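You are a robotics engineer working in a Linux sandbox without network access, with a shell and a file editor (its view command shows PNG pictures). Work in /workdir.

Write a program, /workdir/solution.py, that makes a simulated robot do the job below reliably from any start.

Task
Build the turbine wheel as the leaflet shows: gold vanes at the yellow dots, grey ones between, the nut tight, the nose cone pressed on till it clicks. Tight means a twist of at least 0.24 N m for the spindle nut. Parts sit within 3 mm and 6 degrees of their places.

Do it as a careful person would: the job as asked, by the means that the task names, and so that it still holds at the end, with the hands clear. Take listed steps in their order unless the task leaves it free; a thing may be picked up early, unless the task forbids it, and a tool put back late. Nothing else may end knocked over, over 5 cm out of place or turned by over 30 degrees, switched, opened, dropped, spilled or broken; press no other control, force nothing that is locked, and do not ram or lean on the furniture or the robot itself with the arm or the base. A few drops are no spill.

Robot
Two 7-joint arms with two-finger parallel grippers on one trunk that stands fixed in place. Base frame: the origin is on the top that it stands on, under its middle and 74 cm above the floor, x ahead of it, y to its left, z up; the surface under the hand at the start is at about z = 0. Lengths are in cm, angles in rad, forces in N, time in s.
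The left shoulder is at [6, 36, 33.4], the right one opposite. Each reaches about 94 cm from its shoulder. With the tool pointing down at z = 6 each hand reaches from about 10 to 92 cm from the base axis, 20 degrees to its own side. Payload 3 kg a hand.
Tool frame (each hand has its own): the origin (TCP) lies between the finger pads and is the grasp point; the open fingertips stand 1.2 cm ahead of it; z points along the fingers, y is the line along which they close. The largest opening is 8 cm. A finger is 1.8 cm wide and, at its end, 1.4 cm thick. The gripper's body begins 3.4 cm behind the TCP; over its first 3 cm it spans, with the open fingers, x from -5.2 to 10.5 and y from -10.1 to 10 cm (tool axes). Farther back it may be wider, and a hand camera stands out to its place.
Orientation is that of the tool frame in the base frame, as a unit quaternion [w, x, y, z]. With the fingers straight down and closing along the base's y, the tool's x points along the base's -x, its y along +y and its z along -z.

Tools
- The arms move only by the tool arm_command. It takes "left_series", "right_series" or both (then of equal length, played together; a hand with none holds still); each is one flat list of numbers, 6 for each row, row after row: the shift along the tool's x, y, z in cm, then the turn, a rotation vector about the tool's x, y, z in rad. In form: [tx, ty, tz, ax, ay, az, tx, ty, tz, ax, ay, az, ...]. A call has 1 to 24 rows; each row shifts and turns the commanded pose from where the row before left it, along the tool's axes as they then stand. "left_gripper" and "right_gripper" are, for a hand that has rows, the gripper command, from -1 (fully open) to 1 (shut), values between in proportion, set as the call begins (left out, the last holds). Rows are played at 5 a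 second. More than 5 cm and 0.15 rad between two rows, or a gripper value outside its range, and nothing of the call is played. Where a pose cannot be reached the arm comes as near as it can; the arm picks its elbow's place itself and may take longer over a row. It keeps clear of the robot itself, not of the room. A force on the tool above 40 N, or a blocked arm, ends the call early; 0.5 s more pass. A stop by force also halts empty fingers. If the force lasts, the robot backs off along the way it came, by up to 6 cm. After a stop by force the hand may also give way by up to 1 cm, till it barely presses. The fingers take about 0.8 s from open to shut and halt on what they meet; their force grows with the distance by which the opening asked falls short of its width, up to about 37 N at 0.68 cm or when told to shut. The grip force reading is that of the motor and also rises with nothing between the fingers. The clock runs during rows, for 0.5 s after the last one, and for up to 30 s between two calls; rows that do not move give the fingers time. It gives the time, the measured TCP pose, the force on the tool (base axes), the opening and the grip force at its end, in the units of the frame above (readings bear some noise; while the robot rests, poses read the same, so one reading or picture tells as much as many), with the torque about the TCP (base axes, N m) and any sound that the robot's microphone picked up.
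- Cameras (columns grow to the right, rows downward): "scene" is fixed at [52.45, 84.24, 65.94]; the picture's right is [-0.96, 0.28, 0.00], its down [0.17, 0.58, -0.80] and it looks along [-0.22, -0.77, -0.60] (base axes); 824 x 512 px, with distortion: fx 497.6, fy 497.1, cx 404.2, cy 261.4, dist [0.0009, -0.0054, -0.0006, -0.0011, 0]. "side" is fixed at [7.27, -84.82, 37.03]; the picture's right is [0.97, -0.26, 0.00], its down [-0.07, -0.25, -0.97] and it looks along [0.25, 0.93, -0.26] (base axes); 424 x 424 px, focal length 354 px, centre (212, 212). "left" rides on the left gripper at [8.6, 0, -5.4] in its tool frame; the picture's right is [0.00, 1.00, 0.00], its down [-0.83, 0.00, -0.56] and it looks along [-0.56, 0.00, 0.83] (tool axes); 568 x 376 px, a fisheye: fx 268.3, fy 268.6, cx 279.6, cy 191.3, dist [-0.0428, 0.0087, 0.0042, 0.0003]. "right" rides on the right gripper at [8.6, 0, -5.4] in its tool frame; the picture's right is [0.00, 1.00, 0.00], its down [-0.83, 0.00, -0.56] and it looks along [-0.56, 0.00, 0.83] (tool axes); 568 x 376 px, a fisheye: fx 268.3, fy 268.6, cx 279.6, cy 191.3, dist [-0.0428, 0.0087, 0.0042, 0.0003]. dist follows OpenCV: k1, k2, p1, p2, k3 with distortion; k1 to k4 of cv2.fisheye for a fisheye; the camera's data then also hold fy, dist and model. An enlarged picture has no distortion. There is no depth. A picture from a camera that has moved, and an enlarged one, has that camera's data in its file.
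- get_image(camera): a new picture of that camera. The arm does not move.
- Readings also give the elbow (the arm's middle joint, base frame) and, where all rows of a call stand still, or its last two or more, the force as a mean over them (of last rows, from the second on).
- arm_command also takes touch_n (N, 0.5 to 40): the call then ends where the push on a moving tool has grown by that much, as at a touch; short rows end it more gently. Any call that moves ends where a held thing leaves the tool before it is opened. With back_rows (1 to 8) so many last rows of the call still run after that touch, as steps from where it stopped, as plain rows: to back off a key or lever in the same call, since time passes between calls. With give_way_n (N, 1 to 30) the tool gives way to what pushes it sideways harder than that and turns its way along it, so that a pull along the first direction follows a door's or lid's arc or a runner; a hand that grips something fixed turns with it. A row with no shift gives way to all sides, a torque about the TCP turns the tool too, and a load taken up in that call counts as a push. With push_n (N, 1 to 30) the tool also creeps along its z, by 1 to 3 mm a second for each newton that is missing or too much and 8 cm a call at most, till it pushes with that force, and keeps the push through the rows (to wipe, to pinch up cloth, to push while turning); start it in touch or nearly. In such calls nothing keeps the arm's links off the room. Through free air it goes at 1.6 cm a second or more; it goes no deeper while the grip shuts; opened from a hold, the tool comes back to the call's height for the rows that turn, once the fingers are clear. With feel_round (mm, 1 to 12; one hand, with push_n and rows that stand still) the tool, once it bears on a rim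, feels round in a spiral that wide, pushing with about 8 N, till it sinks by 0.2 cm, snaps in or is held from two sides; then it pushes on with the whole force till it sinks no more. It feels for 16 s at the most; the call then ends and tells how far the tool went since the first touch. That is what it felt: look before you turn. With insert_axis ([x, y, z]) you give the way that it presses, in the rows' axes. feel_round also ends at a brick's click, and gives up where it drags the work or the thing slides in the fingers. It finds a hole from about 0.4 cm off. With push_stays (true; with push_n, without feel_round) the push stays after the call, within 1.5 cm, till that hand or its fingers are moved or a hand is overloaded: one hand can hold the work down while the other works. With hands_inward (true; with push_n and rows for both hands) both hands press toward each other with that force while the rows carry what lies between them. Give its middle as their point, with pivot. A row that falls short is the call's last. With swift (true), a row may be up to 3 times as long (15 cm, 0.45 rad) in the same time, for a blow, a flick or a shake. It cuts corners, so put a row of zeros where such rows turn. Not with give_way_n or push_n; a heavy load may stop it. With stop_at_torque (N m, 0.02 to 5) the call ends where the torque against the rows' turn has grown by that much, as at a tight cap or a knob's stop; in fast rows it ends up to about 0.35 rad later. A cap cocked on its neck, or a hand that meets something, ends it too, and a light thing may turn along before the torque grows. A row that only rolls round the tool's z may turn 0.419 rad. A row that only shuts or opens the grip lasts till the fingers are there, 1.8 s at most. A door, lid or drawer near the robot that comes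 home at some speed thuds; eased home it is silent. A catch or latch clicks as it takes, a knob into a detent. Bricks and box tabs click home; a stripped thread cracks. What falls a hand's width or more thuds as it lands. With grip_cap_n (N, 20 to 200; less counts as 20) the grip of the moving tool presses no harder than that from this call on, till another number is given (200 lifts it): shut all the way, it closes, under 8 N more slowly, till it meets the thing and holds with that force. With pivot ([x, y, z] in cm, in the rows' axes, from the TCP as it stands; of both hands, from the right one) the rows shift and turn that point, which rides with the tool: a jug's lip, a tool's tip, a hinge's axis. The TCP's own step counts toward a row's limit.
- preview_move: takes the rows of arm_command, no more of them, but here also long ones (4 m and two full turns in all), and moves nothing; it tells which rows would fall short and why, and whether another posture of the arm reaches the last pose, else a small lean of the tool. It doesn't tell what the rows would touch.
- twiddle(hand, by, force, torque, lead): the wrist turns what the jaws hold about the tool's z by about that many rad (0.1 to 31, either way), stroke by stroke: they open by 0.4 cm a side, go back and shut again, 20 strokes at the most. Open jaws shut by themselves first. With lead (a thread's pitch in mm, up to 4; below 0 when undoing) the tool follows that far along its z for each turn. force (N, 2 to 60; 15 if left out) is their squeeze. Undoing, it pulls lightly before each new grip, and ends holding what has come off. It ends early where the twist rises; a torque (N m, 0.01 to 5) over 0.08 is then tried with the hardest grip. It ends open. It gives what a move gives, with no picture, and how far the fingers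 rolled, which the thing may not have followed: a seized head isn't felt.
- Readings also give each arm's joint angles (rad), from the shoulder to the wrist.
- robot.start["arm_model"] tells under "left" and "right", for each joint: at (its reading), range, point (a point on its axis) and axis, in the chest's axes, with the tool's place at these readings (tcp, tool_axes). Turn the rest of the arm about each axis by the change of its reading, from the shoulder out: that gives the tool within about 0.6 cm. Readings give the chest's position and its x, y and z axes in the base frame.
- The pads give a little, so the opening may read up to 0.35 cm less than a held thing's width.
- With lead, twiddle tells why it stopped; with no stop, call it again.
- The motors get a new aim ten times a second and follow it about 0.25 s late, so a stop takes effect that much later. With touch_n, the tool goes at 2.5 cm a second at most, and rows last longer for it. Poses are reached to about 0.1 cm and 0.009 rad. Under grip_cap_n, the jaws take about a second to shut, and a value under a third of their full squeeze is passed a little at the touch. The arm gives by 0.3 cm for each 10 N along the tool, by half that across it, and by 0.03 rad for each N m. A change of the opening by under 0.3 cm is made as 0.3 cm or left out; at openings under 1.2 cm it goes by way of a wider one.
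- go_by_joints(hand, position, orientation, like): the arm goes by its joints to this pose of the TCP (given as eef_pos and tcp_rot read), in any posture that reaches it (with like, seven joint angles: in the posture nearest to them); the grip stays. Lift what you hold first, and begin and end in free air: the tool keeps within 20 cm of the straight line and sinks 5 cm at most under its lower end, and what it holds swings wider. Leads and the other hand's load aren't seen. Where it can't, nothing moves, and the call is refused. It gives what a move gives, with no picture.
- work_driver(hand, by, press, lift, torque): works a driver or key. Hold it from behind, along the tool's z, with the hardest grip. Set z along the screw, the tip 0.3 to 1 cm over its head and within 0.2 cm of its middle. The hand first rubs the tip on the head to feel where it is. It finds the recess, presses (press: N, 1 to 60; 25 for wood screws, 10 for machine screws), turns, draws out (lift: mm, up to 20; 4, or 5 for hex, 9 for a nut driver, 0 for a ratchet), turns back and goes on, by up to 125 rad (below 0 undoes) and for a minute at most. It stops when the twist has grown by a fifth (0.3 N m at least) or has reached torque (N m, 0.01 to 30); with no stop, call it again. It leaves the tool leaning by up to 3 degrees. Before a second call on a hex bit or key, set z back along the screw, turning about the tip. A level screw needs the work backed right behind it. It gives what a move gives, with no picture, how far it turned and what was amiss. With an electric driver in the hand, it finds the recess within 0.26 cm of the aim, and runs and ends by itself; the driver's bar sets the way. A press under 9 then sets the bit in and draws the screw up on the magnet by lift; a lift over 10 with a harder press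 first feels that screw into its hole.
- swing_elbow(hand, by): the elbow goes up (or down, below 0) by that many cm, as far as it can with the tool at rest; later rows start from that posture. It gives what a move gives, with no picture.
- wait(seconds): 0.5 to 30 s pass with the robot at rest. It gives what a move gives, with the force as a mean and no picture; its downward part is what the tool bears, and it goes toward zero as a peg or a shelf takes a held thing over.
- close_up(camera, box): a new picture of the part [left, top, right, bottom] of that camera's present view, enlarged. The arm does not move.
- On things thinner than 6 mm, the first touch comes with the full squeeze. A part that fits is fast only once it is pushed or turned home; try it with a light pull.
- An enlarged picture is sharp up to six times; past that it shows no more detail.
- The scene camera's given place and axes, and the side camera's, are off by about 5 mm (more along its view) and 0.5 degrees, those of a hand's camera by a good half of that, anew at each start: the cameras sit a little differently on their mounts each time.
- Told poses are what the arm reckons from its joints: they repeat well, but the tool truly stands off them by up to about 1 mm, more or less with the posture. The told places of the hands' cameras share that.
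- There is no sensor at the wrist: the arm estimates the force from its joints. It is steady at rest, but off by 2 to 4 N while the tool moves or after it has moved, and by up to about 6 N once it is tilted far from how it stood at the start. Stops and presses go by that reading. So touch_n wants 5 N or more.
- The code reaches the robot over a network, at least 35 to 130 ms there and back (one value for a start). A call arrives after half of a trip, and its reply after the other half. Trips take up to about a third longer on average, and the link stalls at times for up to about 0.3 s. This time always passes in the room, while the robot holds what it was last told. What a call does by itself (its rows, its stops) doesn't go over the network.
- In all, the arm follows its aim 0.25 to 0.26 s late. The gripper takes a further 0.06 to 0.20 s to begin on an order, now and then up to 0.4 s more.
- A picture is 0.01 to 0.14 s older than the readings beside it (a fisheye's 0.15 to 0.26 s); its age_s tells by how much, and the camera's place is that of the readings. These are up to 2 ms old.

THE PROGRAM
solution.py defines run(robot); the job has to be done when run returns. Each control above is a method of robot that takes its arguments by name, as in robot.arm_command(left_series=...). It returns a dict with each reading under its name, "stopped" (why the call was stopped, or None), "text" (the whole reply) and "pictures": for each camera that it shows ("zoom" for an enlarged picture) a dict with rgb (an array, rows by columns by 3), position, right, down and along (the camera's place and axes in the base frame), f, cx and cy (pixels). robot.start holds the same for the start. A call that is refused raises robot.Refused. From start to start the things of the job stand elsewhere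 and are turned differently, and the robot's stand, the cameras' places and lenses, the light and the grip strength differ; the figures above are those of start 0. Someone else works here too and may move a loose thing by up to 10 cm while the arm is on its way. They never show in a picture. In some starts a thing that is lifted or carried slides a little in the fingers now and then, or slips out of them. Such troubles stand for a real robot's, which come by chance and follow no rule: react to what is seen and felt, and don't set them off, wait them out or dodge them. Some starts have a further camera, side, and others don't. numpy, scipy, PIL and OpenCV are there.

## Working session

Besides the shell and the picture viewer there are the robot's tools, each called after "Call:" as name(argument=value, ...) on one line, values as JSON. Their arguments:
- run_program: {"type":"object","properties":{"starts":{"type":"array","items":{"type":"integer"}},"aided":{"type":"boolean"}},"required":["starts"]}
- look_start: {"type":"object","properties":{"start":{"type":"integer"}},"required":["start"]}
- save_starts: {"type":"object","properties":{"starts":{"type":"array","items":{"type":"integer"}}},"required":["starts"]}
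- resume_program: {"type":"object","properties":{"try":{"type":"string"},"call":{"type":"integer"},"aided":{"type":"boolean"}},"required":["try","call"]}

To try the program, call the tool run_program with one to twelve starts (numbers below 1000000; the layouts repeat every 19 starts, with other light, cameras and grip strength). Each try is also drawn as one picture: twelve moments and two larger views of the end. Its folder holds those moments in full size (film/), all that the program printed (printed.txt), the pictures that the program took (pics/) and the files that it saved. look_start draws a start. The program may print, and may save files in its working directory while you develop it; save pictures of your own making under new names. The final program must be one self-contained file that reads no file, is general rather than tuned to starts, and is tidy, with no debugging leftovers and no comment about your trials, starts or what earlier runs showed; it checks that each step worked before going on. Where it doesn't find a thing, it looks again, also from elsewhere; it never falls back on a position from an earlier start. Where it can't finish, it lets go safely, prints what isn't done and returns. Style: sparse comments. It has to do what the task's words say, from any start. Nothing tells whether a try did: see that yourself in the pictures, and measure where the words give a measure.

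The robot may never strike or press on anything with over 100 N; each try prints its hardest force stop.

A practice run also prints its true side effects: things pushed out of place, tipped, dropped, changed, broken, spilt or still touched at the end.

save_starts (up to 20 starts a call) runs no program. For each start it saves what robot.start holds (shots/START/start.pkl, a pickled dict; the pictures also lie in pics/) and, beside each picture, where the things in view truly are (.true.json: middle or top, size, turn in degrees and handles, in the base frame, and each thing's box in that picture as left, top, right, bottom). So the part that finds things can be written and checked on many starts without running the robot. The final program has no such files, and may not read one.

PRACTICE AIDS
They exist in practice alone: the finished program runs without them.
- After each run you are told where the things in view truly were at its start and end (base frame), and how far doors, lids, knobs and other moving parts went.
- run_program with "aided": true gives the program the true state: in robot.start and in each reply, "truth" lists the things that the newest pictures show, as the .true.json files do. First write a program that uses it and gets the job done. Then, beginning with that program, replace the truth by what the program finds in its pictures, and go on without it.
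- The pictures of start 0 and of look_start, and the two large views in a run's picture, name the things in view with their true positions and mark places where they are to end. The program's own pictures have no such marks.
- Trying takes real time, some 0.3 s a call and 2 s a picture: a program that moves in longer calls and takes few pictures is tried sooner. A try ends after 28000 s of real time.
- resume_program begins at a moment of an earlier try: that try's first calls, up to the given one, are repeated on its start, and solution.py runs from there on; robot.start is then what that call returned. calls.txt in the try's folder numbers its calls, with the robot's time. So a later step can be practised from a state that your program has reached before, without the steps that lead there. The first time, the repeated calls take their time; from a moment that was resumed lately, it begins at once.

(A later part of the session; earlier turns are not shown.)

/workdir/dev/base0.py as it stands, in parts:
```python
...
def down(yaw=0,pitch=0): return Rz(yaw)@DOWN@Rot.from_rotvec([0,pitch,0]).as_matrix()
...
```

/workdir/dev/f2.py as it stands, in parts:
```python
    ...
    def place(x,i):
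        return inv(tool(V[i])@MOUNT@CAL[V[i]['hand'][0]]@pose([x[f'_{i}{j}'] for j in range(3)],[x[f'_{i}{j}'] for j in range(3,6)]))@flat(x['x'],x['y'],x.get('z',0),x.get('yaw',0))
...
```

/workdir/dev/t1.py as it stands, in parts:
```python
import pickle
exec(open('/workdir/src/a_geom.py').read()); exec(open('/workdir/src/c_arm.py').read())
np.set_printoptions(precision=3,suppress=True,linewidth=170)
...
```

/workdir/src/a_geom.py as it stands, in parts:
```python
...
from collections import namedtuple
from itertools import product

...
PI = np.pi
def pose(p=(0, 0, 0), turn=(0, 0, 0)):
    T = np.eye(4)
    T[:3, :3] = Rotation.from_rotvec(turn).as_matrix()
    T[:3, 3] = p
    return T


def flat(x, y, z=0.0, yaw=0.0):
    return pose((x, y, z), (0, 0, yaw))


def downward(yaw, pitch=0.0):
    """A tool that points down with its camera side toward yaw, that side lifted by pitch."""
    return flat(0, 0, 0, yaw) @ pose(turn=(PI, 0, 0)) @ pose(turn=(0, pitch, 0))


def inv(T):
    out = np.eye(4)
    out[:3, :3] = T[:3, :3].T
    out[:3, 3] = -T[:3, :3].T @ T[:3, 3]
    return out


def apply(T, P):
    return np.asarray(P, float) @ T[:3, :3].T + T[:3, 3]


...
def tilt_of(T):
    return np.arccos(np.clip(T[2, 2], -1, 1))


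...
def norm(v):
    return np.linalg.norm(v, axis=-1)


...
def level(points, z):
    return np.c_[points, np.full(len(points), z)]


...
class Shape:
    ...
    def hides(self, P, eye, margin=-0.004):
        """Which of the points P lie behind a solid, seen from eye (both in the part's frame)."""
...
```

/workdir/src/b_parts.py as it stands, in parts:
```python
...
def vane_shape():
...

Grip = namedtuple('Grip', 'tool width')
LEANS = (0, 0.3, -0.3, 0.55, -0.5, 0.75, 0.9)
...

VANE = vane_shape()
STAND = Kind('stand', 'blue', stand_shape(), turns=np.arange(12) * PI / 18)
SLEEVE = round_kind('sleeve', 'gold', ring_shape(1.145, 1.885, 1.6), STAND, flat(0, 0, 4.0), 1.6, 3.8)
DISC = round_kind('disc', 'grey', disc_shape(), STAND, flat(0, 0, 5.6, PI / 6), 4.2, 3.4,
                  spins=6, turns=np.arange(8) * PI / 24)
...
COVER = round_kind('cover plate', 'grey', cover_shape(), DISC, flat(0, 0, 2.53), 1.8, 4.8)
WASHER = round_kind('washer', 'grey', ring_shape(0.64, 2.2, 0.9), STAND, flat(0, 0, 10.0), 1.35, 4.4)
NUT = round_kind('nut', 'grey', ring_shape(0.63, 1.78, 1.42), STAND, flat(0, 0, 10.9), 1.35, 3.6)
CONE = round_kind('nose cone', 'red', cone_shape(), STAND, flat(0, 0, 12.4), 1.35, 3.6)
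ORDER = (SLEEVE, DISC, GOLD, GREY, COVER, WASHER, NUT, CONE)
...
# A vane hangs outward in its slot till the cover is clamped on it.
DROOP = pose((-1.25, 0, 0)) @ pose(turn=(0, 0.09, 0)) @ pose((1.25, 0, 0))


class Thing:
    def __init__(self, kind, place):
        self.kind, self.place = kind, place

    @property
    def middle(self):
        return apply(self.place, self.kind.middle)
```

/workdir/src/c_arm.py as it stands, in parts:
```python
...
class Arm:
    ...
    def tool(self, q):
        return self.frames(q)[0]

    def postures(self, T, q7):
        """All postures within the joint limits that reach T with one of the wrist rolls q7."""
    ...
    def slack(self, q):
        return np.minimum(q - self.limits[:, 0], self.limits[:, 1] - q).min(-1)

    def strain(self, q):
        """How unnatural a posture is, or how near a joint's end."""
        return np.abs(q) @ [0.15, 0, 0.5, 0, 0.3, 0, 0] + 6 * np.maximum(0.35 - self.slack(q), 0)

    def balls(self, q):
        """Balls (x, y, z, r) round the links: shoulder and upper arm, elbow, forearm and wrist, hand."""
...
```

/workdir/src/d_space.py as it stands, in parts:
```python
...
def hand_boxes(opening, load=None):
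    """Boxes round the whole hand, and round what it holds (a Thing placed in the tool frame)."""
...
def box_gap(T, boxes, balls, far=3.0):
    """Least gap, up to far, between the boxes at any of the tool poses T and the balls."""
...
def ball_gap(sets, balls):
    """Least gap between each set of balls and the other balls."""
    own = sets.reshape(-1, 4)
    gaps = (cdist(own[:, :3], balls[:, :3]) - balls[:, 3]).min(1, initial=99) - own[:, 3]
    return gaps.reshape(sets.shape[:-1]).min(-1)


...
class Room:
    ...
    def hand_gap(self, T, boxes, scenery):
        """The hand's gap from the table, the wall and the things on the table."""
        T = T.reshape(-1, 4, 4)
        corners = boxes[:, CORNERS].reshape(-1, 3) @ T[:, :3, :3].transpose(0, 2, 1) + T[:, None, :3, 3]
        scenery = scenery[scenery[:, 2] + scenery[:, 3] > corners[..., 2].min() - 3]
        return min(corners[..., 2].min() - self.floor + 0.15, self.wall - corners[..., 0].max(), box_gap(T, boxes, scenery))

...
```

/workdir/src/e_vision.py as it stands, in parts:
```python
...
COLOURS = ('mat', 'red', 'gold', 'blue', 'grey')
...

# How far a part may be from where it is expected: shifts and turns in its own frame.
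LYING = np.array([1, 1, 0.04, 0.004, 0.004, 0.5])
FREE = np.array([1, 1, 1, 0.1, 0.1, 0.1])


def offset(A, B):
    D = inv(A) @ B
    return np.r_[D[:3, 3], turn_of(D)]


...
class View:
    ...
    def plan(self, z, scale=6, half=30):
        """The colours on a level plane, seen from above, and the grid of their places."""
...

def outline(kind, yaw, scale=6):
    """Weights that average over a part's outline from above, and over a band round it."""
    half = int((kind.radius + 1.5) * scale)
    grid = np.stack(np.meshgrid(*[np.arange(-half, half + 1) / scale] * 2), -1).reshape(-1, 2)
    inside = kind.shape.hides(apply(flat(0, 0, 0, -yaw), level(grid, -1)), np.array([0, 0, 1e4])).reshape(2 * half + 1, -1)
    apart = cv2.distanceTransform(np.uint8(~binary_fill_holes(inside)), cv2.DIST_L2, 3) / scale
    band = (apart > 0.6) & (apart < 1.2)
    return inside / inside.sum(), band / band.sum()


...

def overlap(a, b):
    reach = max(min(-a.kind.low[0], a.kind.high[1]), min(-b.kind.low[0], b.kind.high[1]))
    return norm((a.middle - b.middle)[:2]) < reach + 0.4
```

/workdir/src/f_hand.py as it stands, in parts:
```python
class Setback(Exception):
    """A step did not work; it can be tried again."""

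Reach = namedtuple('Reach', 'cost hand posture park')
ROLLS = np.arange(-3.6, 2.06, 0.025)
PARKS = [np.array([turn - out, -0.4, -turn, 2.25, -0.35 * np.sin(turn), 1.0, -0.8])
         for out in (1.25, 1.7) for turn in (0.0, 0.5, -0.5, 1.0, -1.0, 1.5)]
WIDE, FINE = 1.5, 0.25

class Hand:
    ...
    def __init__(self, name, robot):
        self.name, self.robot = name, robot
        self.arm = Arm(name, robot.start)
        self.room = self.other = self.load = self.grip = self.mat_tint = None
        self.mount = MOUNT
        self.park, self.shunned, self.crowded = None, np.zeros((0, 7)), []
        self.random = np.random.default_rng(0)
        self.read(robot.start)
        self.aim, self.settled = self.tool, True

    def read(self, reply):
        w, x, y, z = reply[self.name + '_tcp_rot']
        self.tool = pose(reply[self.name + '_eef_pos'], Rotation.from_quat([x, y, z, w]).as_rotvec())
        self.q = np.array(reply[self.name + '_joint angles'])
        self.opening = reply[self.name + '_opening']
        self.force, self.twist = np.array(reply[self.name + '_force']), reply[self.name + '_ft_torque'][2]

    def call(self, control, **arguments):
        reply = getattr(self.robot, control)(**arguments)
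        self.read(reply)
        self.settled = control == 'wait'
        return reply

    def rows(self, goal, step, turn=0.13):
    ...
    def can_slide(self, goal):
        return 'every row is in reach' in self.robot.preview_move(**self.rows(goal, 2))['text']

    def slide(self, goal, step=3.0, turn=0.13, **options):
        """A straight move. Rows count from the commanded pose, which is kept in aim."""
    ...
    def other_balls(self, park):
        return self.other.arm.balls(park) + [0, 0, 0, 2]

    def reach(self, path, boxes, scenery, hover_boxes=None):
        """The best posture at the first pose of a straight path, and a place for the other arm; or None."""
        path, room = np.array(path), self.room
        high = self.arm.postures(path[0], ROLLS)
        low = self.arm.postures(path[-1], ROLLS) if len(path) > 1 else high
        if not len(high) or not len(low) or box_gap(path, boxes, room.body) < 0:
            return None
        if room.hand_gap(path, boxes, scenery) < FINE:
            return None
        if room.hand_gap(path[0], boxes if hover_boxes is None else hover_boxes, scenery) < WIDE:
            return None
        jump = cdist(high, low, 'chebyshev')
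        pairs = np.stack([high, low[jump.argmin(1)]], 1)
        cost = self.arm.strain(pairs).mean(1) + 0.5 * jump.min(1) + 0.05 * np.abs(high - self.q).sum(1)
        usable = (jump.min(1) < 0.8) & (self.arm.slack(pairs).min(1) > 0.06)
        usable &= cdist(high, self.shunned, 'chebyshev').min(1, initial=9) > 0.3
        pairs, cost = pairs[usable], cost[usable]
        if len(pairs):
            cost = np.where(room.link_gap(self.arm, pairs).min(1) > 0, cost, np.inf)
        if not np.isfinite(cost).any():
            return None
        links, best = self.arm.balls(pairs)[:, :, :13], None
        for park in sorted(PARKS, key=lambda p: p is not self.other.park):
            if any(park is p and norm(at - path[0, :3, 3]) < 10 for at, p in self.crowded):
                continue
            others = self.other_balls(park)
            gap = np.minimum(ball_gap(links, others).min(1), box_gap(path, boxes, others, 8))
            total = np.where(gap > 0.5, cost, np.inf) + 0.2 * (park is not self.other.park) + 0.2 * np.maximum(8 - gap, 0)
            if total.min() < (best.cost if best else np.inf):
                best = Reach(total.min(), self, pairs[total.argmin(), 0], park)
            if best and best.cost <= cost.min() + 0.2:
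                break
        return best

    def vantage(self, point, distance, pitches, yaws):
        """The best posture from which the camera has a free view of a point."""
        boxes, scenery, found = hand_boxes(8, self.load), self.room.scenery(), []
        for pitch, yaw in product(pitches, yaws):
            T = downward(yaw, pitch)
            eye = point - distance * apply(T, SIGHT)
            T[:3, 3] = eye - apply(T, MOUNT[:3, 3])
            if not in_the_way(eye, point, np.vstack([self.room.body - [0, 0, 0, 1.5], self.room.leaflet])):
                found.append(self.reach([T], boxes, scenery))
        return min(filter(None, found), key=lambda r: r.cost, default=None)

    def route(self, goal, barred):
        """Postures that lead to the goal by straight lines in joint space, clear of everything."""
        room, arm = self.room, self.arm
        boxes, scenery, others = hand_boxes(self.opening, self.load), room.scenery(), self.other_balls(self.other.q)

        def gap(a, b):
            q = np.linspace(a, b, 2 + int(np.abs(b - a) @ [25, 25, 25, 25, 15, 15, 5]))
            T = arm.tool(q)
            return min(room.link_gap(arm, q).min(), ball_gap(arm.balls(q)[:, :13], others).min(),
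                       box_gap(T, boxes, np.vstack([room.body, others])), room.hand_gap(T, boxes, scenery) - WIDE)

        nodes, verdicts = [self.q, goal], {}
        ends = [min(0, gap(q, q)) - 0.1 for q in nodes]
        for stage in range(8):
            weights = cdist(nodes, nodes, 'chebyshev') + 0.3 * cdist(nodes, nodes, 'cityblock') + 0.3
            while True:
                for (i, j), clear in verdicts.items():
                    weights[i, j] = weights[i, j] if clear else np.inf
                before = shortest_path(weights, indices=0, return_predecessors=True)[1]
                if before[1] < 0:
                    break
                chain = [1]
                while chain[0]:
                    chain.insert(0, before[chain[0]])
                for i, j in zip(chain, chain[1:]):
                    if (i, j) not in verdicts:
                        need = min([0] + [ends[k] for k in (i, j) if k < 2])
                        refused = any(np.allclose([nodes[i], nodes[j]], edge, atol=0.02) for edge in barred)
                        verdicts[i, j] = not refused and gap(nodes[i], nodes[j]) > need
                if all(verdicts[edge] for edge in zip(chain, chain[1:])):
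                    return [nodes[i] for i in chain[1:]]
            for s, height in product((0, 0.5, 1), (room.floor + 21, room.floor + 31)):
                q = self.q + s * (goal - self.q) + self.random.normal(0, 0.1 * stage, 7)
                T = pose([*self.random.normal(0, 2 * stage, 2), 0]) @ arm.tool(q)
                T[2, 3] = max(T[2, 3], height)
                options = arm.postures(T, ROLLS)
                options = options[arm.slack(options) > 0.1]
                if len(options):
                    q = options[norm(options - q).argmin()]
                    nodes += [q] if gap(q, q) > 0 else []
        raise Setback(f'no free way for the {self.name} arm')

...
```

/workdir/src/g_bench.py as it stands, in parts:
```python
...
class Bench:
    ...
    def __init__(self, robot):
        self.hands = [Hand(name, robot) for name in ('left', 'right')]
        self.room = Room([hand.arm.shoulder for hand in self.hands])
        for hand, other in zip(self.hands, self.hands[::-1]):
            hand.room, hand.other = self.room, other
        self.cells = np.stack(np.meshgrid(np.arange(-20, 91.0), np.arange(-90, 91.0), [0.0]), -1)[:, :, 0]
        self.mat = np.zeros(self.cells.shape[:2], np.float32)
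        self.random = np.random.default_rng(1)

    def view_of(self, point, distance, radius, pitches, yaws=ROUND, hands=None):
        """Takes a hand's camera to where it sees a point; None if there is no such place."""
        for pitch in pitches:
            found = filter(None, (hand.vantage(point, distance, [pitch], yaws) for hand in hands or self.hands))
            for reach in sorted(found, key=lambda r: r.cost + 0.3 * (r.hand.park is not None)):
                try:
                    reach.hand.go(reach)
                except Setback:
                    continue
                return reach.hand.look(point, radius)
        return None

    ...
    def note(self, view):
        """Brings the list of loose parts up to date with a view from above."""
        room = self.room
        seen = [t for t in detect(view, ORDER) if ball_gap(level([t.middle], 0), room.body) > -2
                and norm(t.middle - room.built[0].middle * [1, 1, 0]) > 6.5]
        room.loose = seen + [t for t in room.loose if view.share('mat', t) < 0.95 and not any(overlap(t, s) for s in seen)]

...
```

View /tmp/m.png

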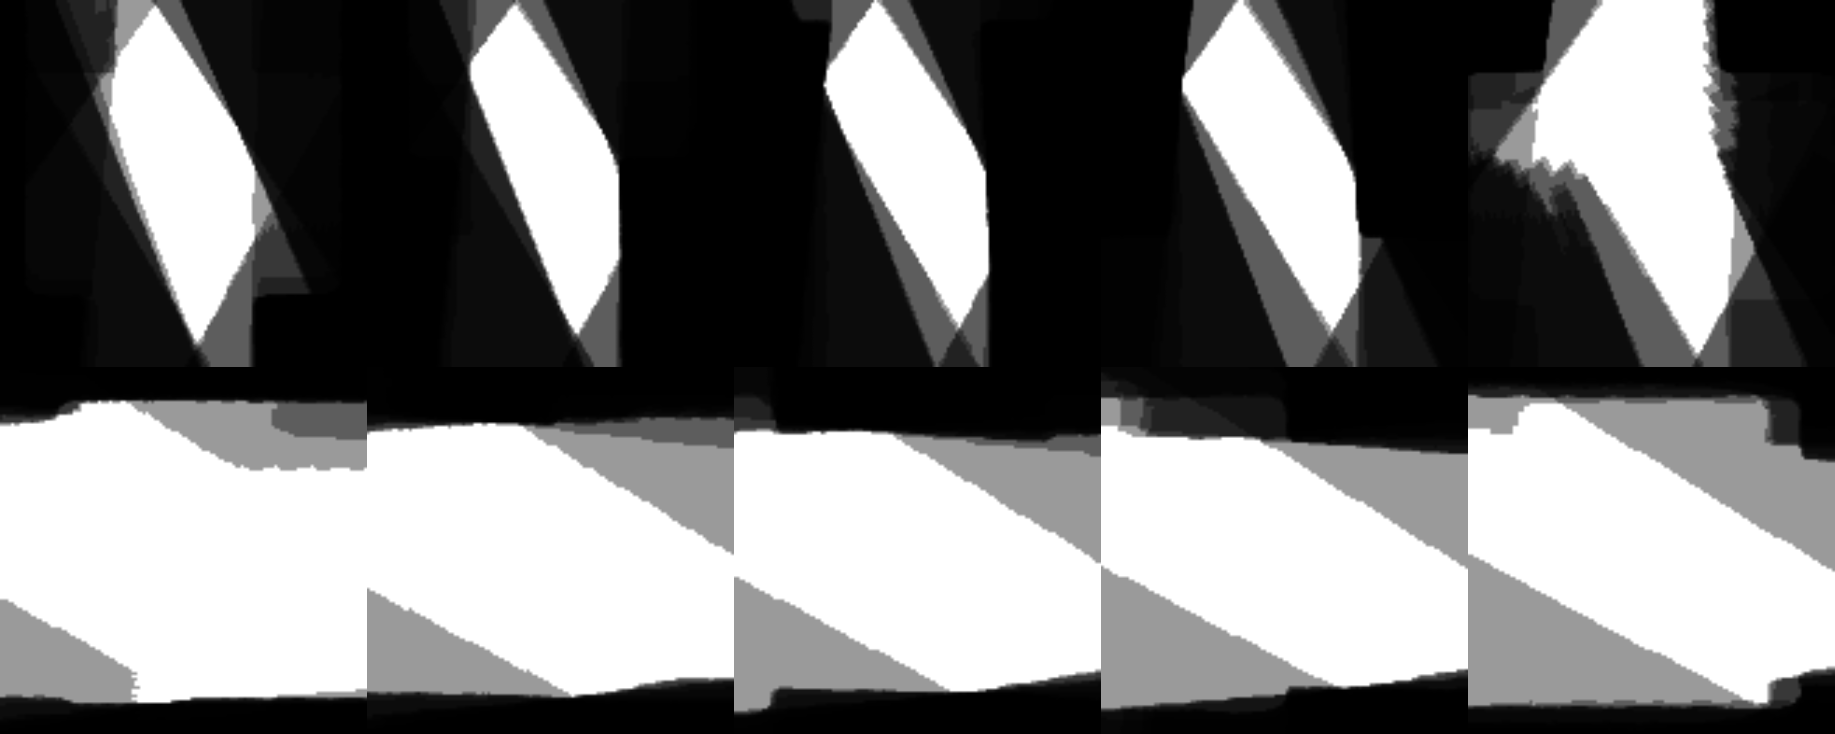

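```bash
cd /workdir && cp -r src src_v1 && python3 - <<'E'
import re
def sub(f,a,b,n=1):
    s=open(f).read(); assert s.count(a)>=1,(f,a); open(f,'w').write(s.replace(a,b) if n==0 else s.replace(a,b,n))
def between(f,a,b,new):
    s=open(f).read(); i=s.index(a); j=s.index(b,i) if b else len(s); open(f,'w').write(s[:i]+new+s[j:])

# ---- parts
between('src/b_parts.py',"Grip = namedtuple","VANE = vane_shape()",'''Grip = namedtuple('Grip', 'tool width lay', defaults=[np.eye(4)])
LEANS = (0, 0.3, -0.3, 0.55, -0.5, 0.75, 0.9)


def lowest_tcp(pitch):
    """The height that keeps the fingertips just off the table."""
    return 1.2 * np.cos(pitch) + 0.95 * abs(np.sin(pitch)) + 0.17


def grip(x, z, width, yaw=0.0, pitch=0.0):
    """The tool's pose in a part's frame."""
    return Grip(pose((x, 0, max(z, lowest_tcp(pitch)))) @ downward(yaw, pitch), width)


class Kind:
    """A kind of part. Its frame has z up along the spindle and the origin on its underside.

    seats are its places in the frame of its host, spins the turns that leave it looking the same,
    grips the holds to build with, spare_grips those that only serve to move it, and topple is the
    turn by which it may come to lie on its side.
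    """

    def __init__(self, name, colour, shape, host=None, seats=(), grips=(), spare_grips=(), spins=12, turns=(0,), topple=None):
        self.name, self.colour, self.shape, self.host, self.seats = name, colour, shape, host, seats
        self.grips, self.spare_grips, self.turns = grips, spare_grips, turns
        self.spins = [flat(0, 0, 0, 2 * PI * k / spins) for k in range(spins)]
        self.low, self.high = shape.skin.min(0), shape.skin.max(0)
        self.middle = np.array([0, 0, self.high[2] / 2])
        self.radius = norm(shape.skin - self.middle).max()
        self.body = np.random.default_rng(0).uniform(self.low, self.high, (600, 3))
        self.rests = [np.eye(4)] + ([] if topple is None else [self.grounded(topple)])

    def grounded(self, T):
        """The part turned as in T, with its middle over the origin and its lowest point on the table."""
        return pose((*-apply(T, self.middle)[:2], -apply(T, self.shape.skin)[:, 2].min())) @ T


def round_kind(name, colour, shape, host, seat, height, width, **more):
    grips = [grip(0, height, width, pitch=pitch) for pitch in LEANS]
    return Kind(name, colour, shape, host, [seat], grips[:1], grips, **more)


def vane_kind(colour, first):
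    seats = [flat(0, 0, 0, k * PI / 6) @ pose((6.85, 0, 0.3)) for k in range(first, 12, 2)]
    grips = [grip(2.85, 2.0, 2.6, pitch=pitch) for pitch in (0, -0.2, 0.2, 0.4)]
    holds = [(2.6, 1.4, 2.6, 0), (-1.4, 1.4, 2.3, 0), (0, 1.4, 5.5, PI / 2)]
    spare = [grip(x, z, width, yaw + turn, pitch) for pitch in LEANS for x, z, width, yaw in holds for turn in (0, PI)]
    return Kind(colour + ' vane', colour, VANE, DISC, seats, grips, spare, spins=1, turns=(0, PI),
                topple=pose(turn=(0, -0.04, 0)) @ pose(turn=(PI / 2, 0, 0)))


ON_EDGE = pose(turn=(0, PI / 2, 0))
''')
f='src/b_parts.py'
sub(f,"STAND, flat(0, 0, 4.0), 1.6, 3.8)","STAND, flat(0, 0, 4.0), 1.6, 3.8, topple=ON_EDGE)")
sub(f,"STAND, flat(0, 0, 10.0), 1.35, 4.4)","STAND, flat(0, 0, 10.0), 1.35, 4.4, topple=ON_EDGE)")
sub(f,"STAND, flat(0, 0, 10.9), 1.35, 3.6)","STAND, flat(0, 0, 10.9), 1.35, 3.6, topple=ON_EDGE)")
sub(f,"STAND, flat(0, 0, 12.4), 1.35, 3.6)","STAND, flat(0, 0, 12.4), 1.35, 3.6,\n                  topple=pose(turn=(0, PI / 2 + 0.2, 0)))")
sub(f,'''DROOP = pose((-1.25, 0, 0)) @ pose(turn=(0, 0.09, 0)) @ pose((1.25, 0, 0))
''','''DROOP = pose((-1.25, 0, 0)) @ pose(turn=(0, 0.09, 0)) @ pose((1.25, 0, 0))
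# Only the camber of its blade tells a vane from one that is upside down.
UPSIDE_DOWN = pose((0, 0, 2.2), (PI, 0, 0))
BLADE = np.zeros((1, 3))
''')
open(f,'a').write('''
    @property
    def upright(self):
        return tilt_of(self.place) < 0.5
''')

# ---- room
between('src/d_space.py',"    MAST =","    COLUMN",'''    MAST = ([[0, 0, 2.5, 5]] + [[x, 0, 9.5, 3.2] for x in np.arange(-10, 5.1, 2.5)]
            + [[2.7 - 0.22 * z, 0, z, 2.5] for z in np.arange(13, 90, 3)])
''')

# ---- vision
f='src/e_vision.py'
sub(f,'''# How far a part may be from where it is expected: shifts and turns in its own frame.
LYING = np.array([1, 1, 0.04, 0.004, 0.004, 0.5])
FREE = np.array([1, 1, 1, 0.1, 0.1, 0.1])
''','''# A spread says how far a part may be from where it is expected: shifts and turns in its own frame.
FREE = np.array([1, 1, 1, 0.1, 0.1, 0.1])


def lying(place):
    """The spread of a part that can only slide and turn on the table."""
    vertical = np.abs(place[2, :3]) > 0.7
    return np.r_[np.where(vertical, 0.04, 1), np.where(vertical, 0.5, 0.004 if place[2, 2] > 0.9 else 0.03)]
''')
between(f,"def outline(kind","def overlap",'''@cache
def outlines(kind, fallen, scale=6):
    """For each way that a part can lie: weights that average over its outline from above, and over a band round it."""
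    half, found = int((kind.radius + 1.5) * scale), []
    grid = np.stack(np.meshgrid(*[np.arange(-half, half + 1) / scale] * 2), -1).reshape(-1, 2)
    for yaw in np.arange(36) * PI / 18 if fallen or kind.shape is VANE else [0.0]:
        back = inv(flat(0, 0, 0, yaw) @ kind.rests[fallen])
        inside = kind.shape.hides(apply(back, level(grid, -1)), apply(back, (0, 0, 1e4))).reshape(2 * half + 1, -1)
        apart = cv2.distanceTransform(np.uint8(~binary_fill_holes(inside)), cv2.DIST_L2, 3) / scale
        band = (apart > 0.6) & (apart < 1.2)
        found.append((yaw, inside / inside.sum(), band / band.sum()))
    return found


def detect(view, kinds, upset=()):
    """The parts of these kinds on the mat in a view from above. The upset kinds may lie on their sides."""
    colours, grid = view.plan(1.1)
    mat, found = np.float32(colours == 0), []
    for kind, fallen in [(kind, 0) for kind in kinds] + [(kind, 1) for kind in upset if len(kind.rests) > 1]:
        own, ways = np.float32(colours == COLOURS.index(kind.colour)), outlines(kind, fallen)
        merits = [cv2.filter2D(own, -1, inside) + 0.7 * cv2.filter2D(mat, -1, band) - 0.7 for _, inside, band in ways]
        merit, way = np.max(merits, 0), np.argmax(merits, 0)
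        for _ in range(len(kind.seats) + 4):
            at = np.unravel_index(merit.argmax(), merit.shape)
            if merit[at] < 0.66:
                break
            turns = (0, PI) if fallen else kind.turns
            guesses = [flat(*grid[at][:2], 0, ways[way[at]][0] + turn) @ kind.rests[fallen] for turn in turns]
            fit = max((view.fit(kind.shape, g, lying(g), reaches=(7, 5, 3, 2)) for g in guesses), key=lambda f: f.score)
            if fit.score > 0.42 and fit.score + merit[at] > 1.25:
                found.append((fit.score + merit[at] + 0.1 * kind.radius, Thing(kind, fit.place)))
            merit[norm(grid - grid[at]) < 0.9 * kind.radius] = 0
    kept = []
    for _, thing in sorted(found, key=lambda f: -f[0]):
        kept += [] if any(overlap(thing, other) for other in kept) else [thing]
    return kept


''')
sub('src/a_geom.py',"from itertools import product","from functools import cache\nfrom itertools import product")

# ---- hand
f='src/f_hand.py'
sub(f,"Reach = namedtuple('Reach', 'cost hand posture park')","Reach = namedtuple('Reach', 'cost hand posture park goal')")
sub(f,"WIDE, FINE = 1.5, 0.25","WIDE, FINE, ROOMY = 1.5, 0.25, 4.0")
sub(f,"        self.park, self.shunned, self.crowded = None, np.zeros((0, 7)), []\n","        self.park, self.last, self.failed, self.heard = None, None, [], ''\n")
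sub(f,"        self.settled = control == 'wait'\n","        self.settled = control == 'wait'\n        self.heard += str(reply.get('heard') or '')\n")
between(f,"    def reach(self","    def vantage",'''    def reach(self, path, boxes, scenery, hover_boxes=None):
        """The best posture at the first pose of a straight path, and a place for the other arm; or None."""
        path, room = np.array(path), self.room
        high = self.arm.postures(path[0], ROLLS)
        low = self.arm.postures(path[-1], ROLLS) if len(path) > 1 else high
        body_gap = box_gap(path, boxes, room.body, ROOMY)
        if not len(high) or not len(low) or body_gap < 0 or room.hand_gap(path, boxes, scenery) < FINE:
            return None
        if room.hand_gap(path[0], boxes if hover_boxes is None else hover_boxes, scenery) < WIDE:
            return None
        jump = cdist(high, low, 'chebyshev')
        pairs = np.stack([high, low[jump.argmin(1)]], 1)
        cost = self.arm.strain(pairs).mean(1) + 0.5 * jump.min(1) + 0.05 * np.abs(high - self.q).sum(1)
        usable = (jump.min(1) < 0.8) & (self.arm.slack(pairs).min(1) > 0.06)
        pairs, cost = pairs[usable], cost[usable] + 0.25 * (ROOMY - body_gap)
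        link_gap = room.link_gap(self.arm, pairs).min(1) if len(pairs) else np.zeros(0)
        if not (link_gap > 0).any():
            return None
        cost = np.where(link_gap > 0, cost + 0.2 * np.maximum(ROOMY - link_gap, 0), np.inf)
        failures = [(np.exp(-(offset(f.goal, path[-1])[:3] ** 2).sum() / 16 - norm(f.goal[:3, 2] - path[-1, :3, 2]) ** 2 / 0.05), f)
                    for f in self.failed]
        cost += sum(like * (0.4 + 1.5 * (np.abs(pairs[:, 0] - f.posture).max(1) < 0.3)) for like, f in failures)
        links, best = self.arm.balls(pairs)[:, :, :13], None
        for park in sorted(PARKS, key=lambda p: p is not self.other.park):
            others = self.other_balls(park)
            gap = np.minimum(ball_gap(links, others).min(1), box_gap(path, boxes, others, 8))
            total = np.where(gap > 0.5, cost, np.inf) + 0.2 * (park is not self.other.park) + 0.2 * np.maximum(8 - gap, 0)
            total += sum(0.15 * like for like, f in failures if f.park is park)
            if total.min() < (best.cost if best else np.inf):
                best = Reach(total.min(), self, pairs[total.argmin(), 0], park, path[-1])
            if best and best.cost <= cost.min() + 0.2:
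                break
        return best

''')
between(f,"    def route(self",None,'''    def route(self, goal, barred):
        """Postures that lead to the goal by straight lines in joint space, clear of everything."""
        room, arm = self.room, self.arm
        boxes, scenery, others = hand_boxes(self.opening, self.load), room.scenery(), self.other_balls(self.other.q)
        nodes = [self.q, goal]

        @cache
        def gaps(i, j):
            a, b = nodes[i], nodes[j]
            q = np.linspace(a, b, 2 + int(np.abs(b - a) @ [25, 25, 25, 25, 15, 15, 5]))
            T = arm.tool(q)
            return np.array([room.link_gap(arm, q).min(), ball_gap(arm.balls(q)[:, :13], others).min(),
                             box_gap(T, boxes, np.vstack([room.body, others]), ROOMY), room.hand_gap(T, boxes, scenery) - WIDE])

        def clear(i, j, margin):
            need = np.min([[margin, margin, margin, 0]] + [gaps(k, k) for k in (i, j) if k < 2], 0) - 0.1
            return (gaps(i, j) > need).all() and not any(np.allclose([nodes[i], nodes[j]], edge, atol=0.02) for edge in barred)

        for stage, margin in enumerate((3, 3, 3, 2, 1, 0, 0, 0, 0, 0)):
            weights = cdist(nodes, nodes, 'chebyshev') + 0.3 * cdist(nodes, nodes, 'cityblock') + 0.3
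            while (before := shortest_path(weights, indices=0, return_predecessors=True)[1])[1] >= 0:
                chain = [1]
                while chain[0]:
                    chain.insert(0, before[chain[0]])
                blocked = next((edge for edge in zip(chain, chain[1:]) if not clear(*edge, margin)), None)
                if not blocked:
                    return [nodes[i] for i in chain[1:]]
                weights[blocked] = np.inf
            for s, height in product((0, 0.5, 1), (room.floor + 21, room.floor + 31)):
                q = self.q + s * (goal - self.q) + self.random.normal(0, 0.1 * stage, 7)
                T = pose([*self.random.normal(0, 2 * stage, 2), 0]) @ arm.tool(q)
                T[2, 3] = max(T[2, 3], height)
                options = arm.postures(T, ROLLS)
                options = options[arm.slack(options) > 0.1]
                if len(options):
                    nodes.append(options[norm(options - q).argmin()])
        raise Setback(f'no free way for the {self.name} arm')

    def hop(self, q):
        """Goes along a straight line in joint space: by halves if it is long or refused, the last bit by a slide."""
        tcp = self.arm.tool(np.linspace(self.q, q, 9))[:, :3, 3]
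        if norm(tcp - np.linspace(tcp[0], tcp[-1], 9)).max() > 14 or tcp[:, 2].min() < tcp[[0, -1], 2].min() - 3.5:
            self.hop((self.q + q) / 2)
        T = self.arm.tool(q)
        x, y, z, w = Rotation.from_matrix(T[:3, :3]).as_quat()
        try:
            reply = self.call('go_by_joints', hand=self.name, position=T[:3, 3].tolist(),
                              orientation=[w, x, y, z], like=q.tolist())
            self.aim = self.tool if reply['stopped'] else T
        except self.robot.Refused:
            if norm(offset(self.tool, T) * np.repeat([1, 16], 3)) > 10:
                self.hop((self.q + q) / 2)
                return self.hop(q)
            if not self.can_slide(T):
                raise
            reply = self.slide(T)
        if reply['stopped']:
            raise Setback(reply['stopped'])

    def travel(self, goal):
        self.park, barred = None, []
        for _ in range(3):
            for q in self.route(goal, barred):
                try:
                    self.hop(q)
                except self.robot.Refused:
                    barred.append([self.q, q])
                    break
            else:
                return
        raise Setback(f'the robot finds no way for the {self.name} arm')

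    def go_park(self, park):
        if park is not self.park:
            self.travel(park)
            self.park = park

    def go(self, reach):
        self.last, self.other.last = reach, None
        self.other.go_park(reach.park)
        self.travel(reach.posture)

    def note_failure(self):
        """Makes the last way taken, and ways like it, less attractive."""
        self.failed += [self.last] if self.last else []
        self.last = None
''')

# ---- bench
f='src/g_bench.py'
sub(f,"        self.random = np.random.default_rng(1)\n","        self.random = np.random.default_rng(1)\n        self.upset = []\n")
sub(f,"                except Setback:\n                    continue","                except Setback:\n                    reach.hand.note_failure()\n                    continue")
sub(f,"detect(view, ORDER) if","detect(view, ORDER, self.upset) if")
E
```

```text
(no output)
```

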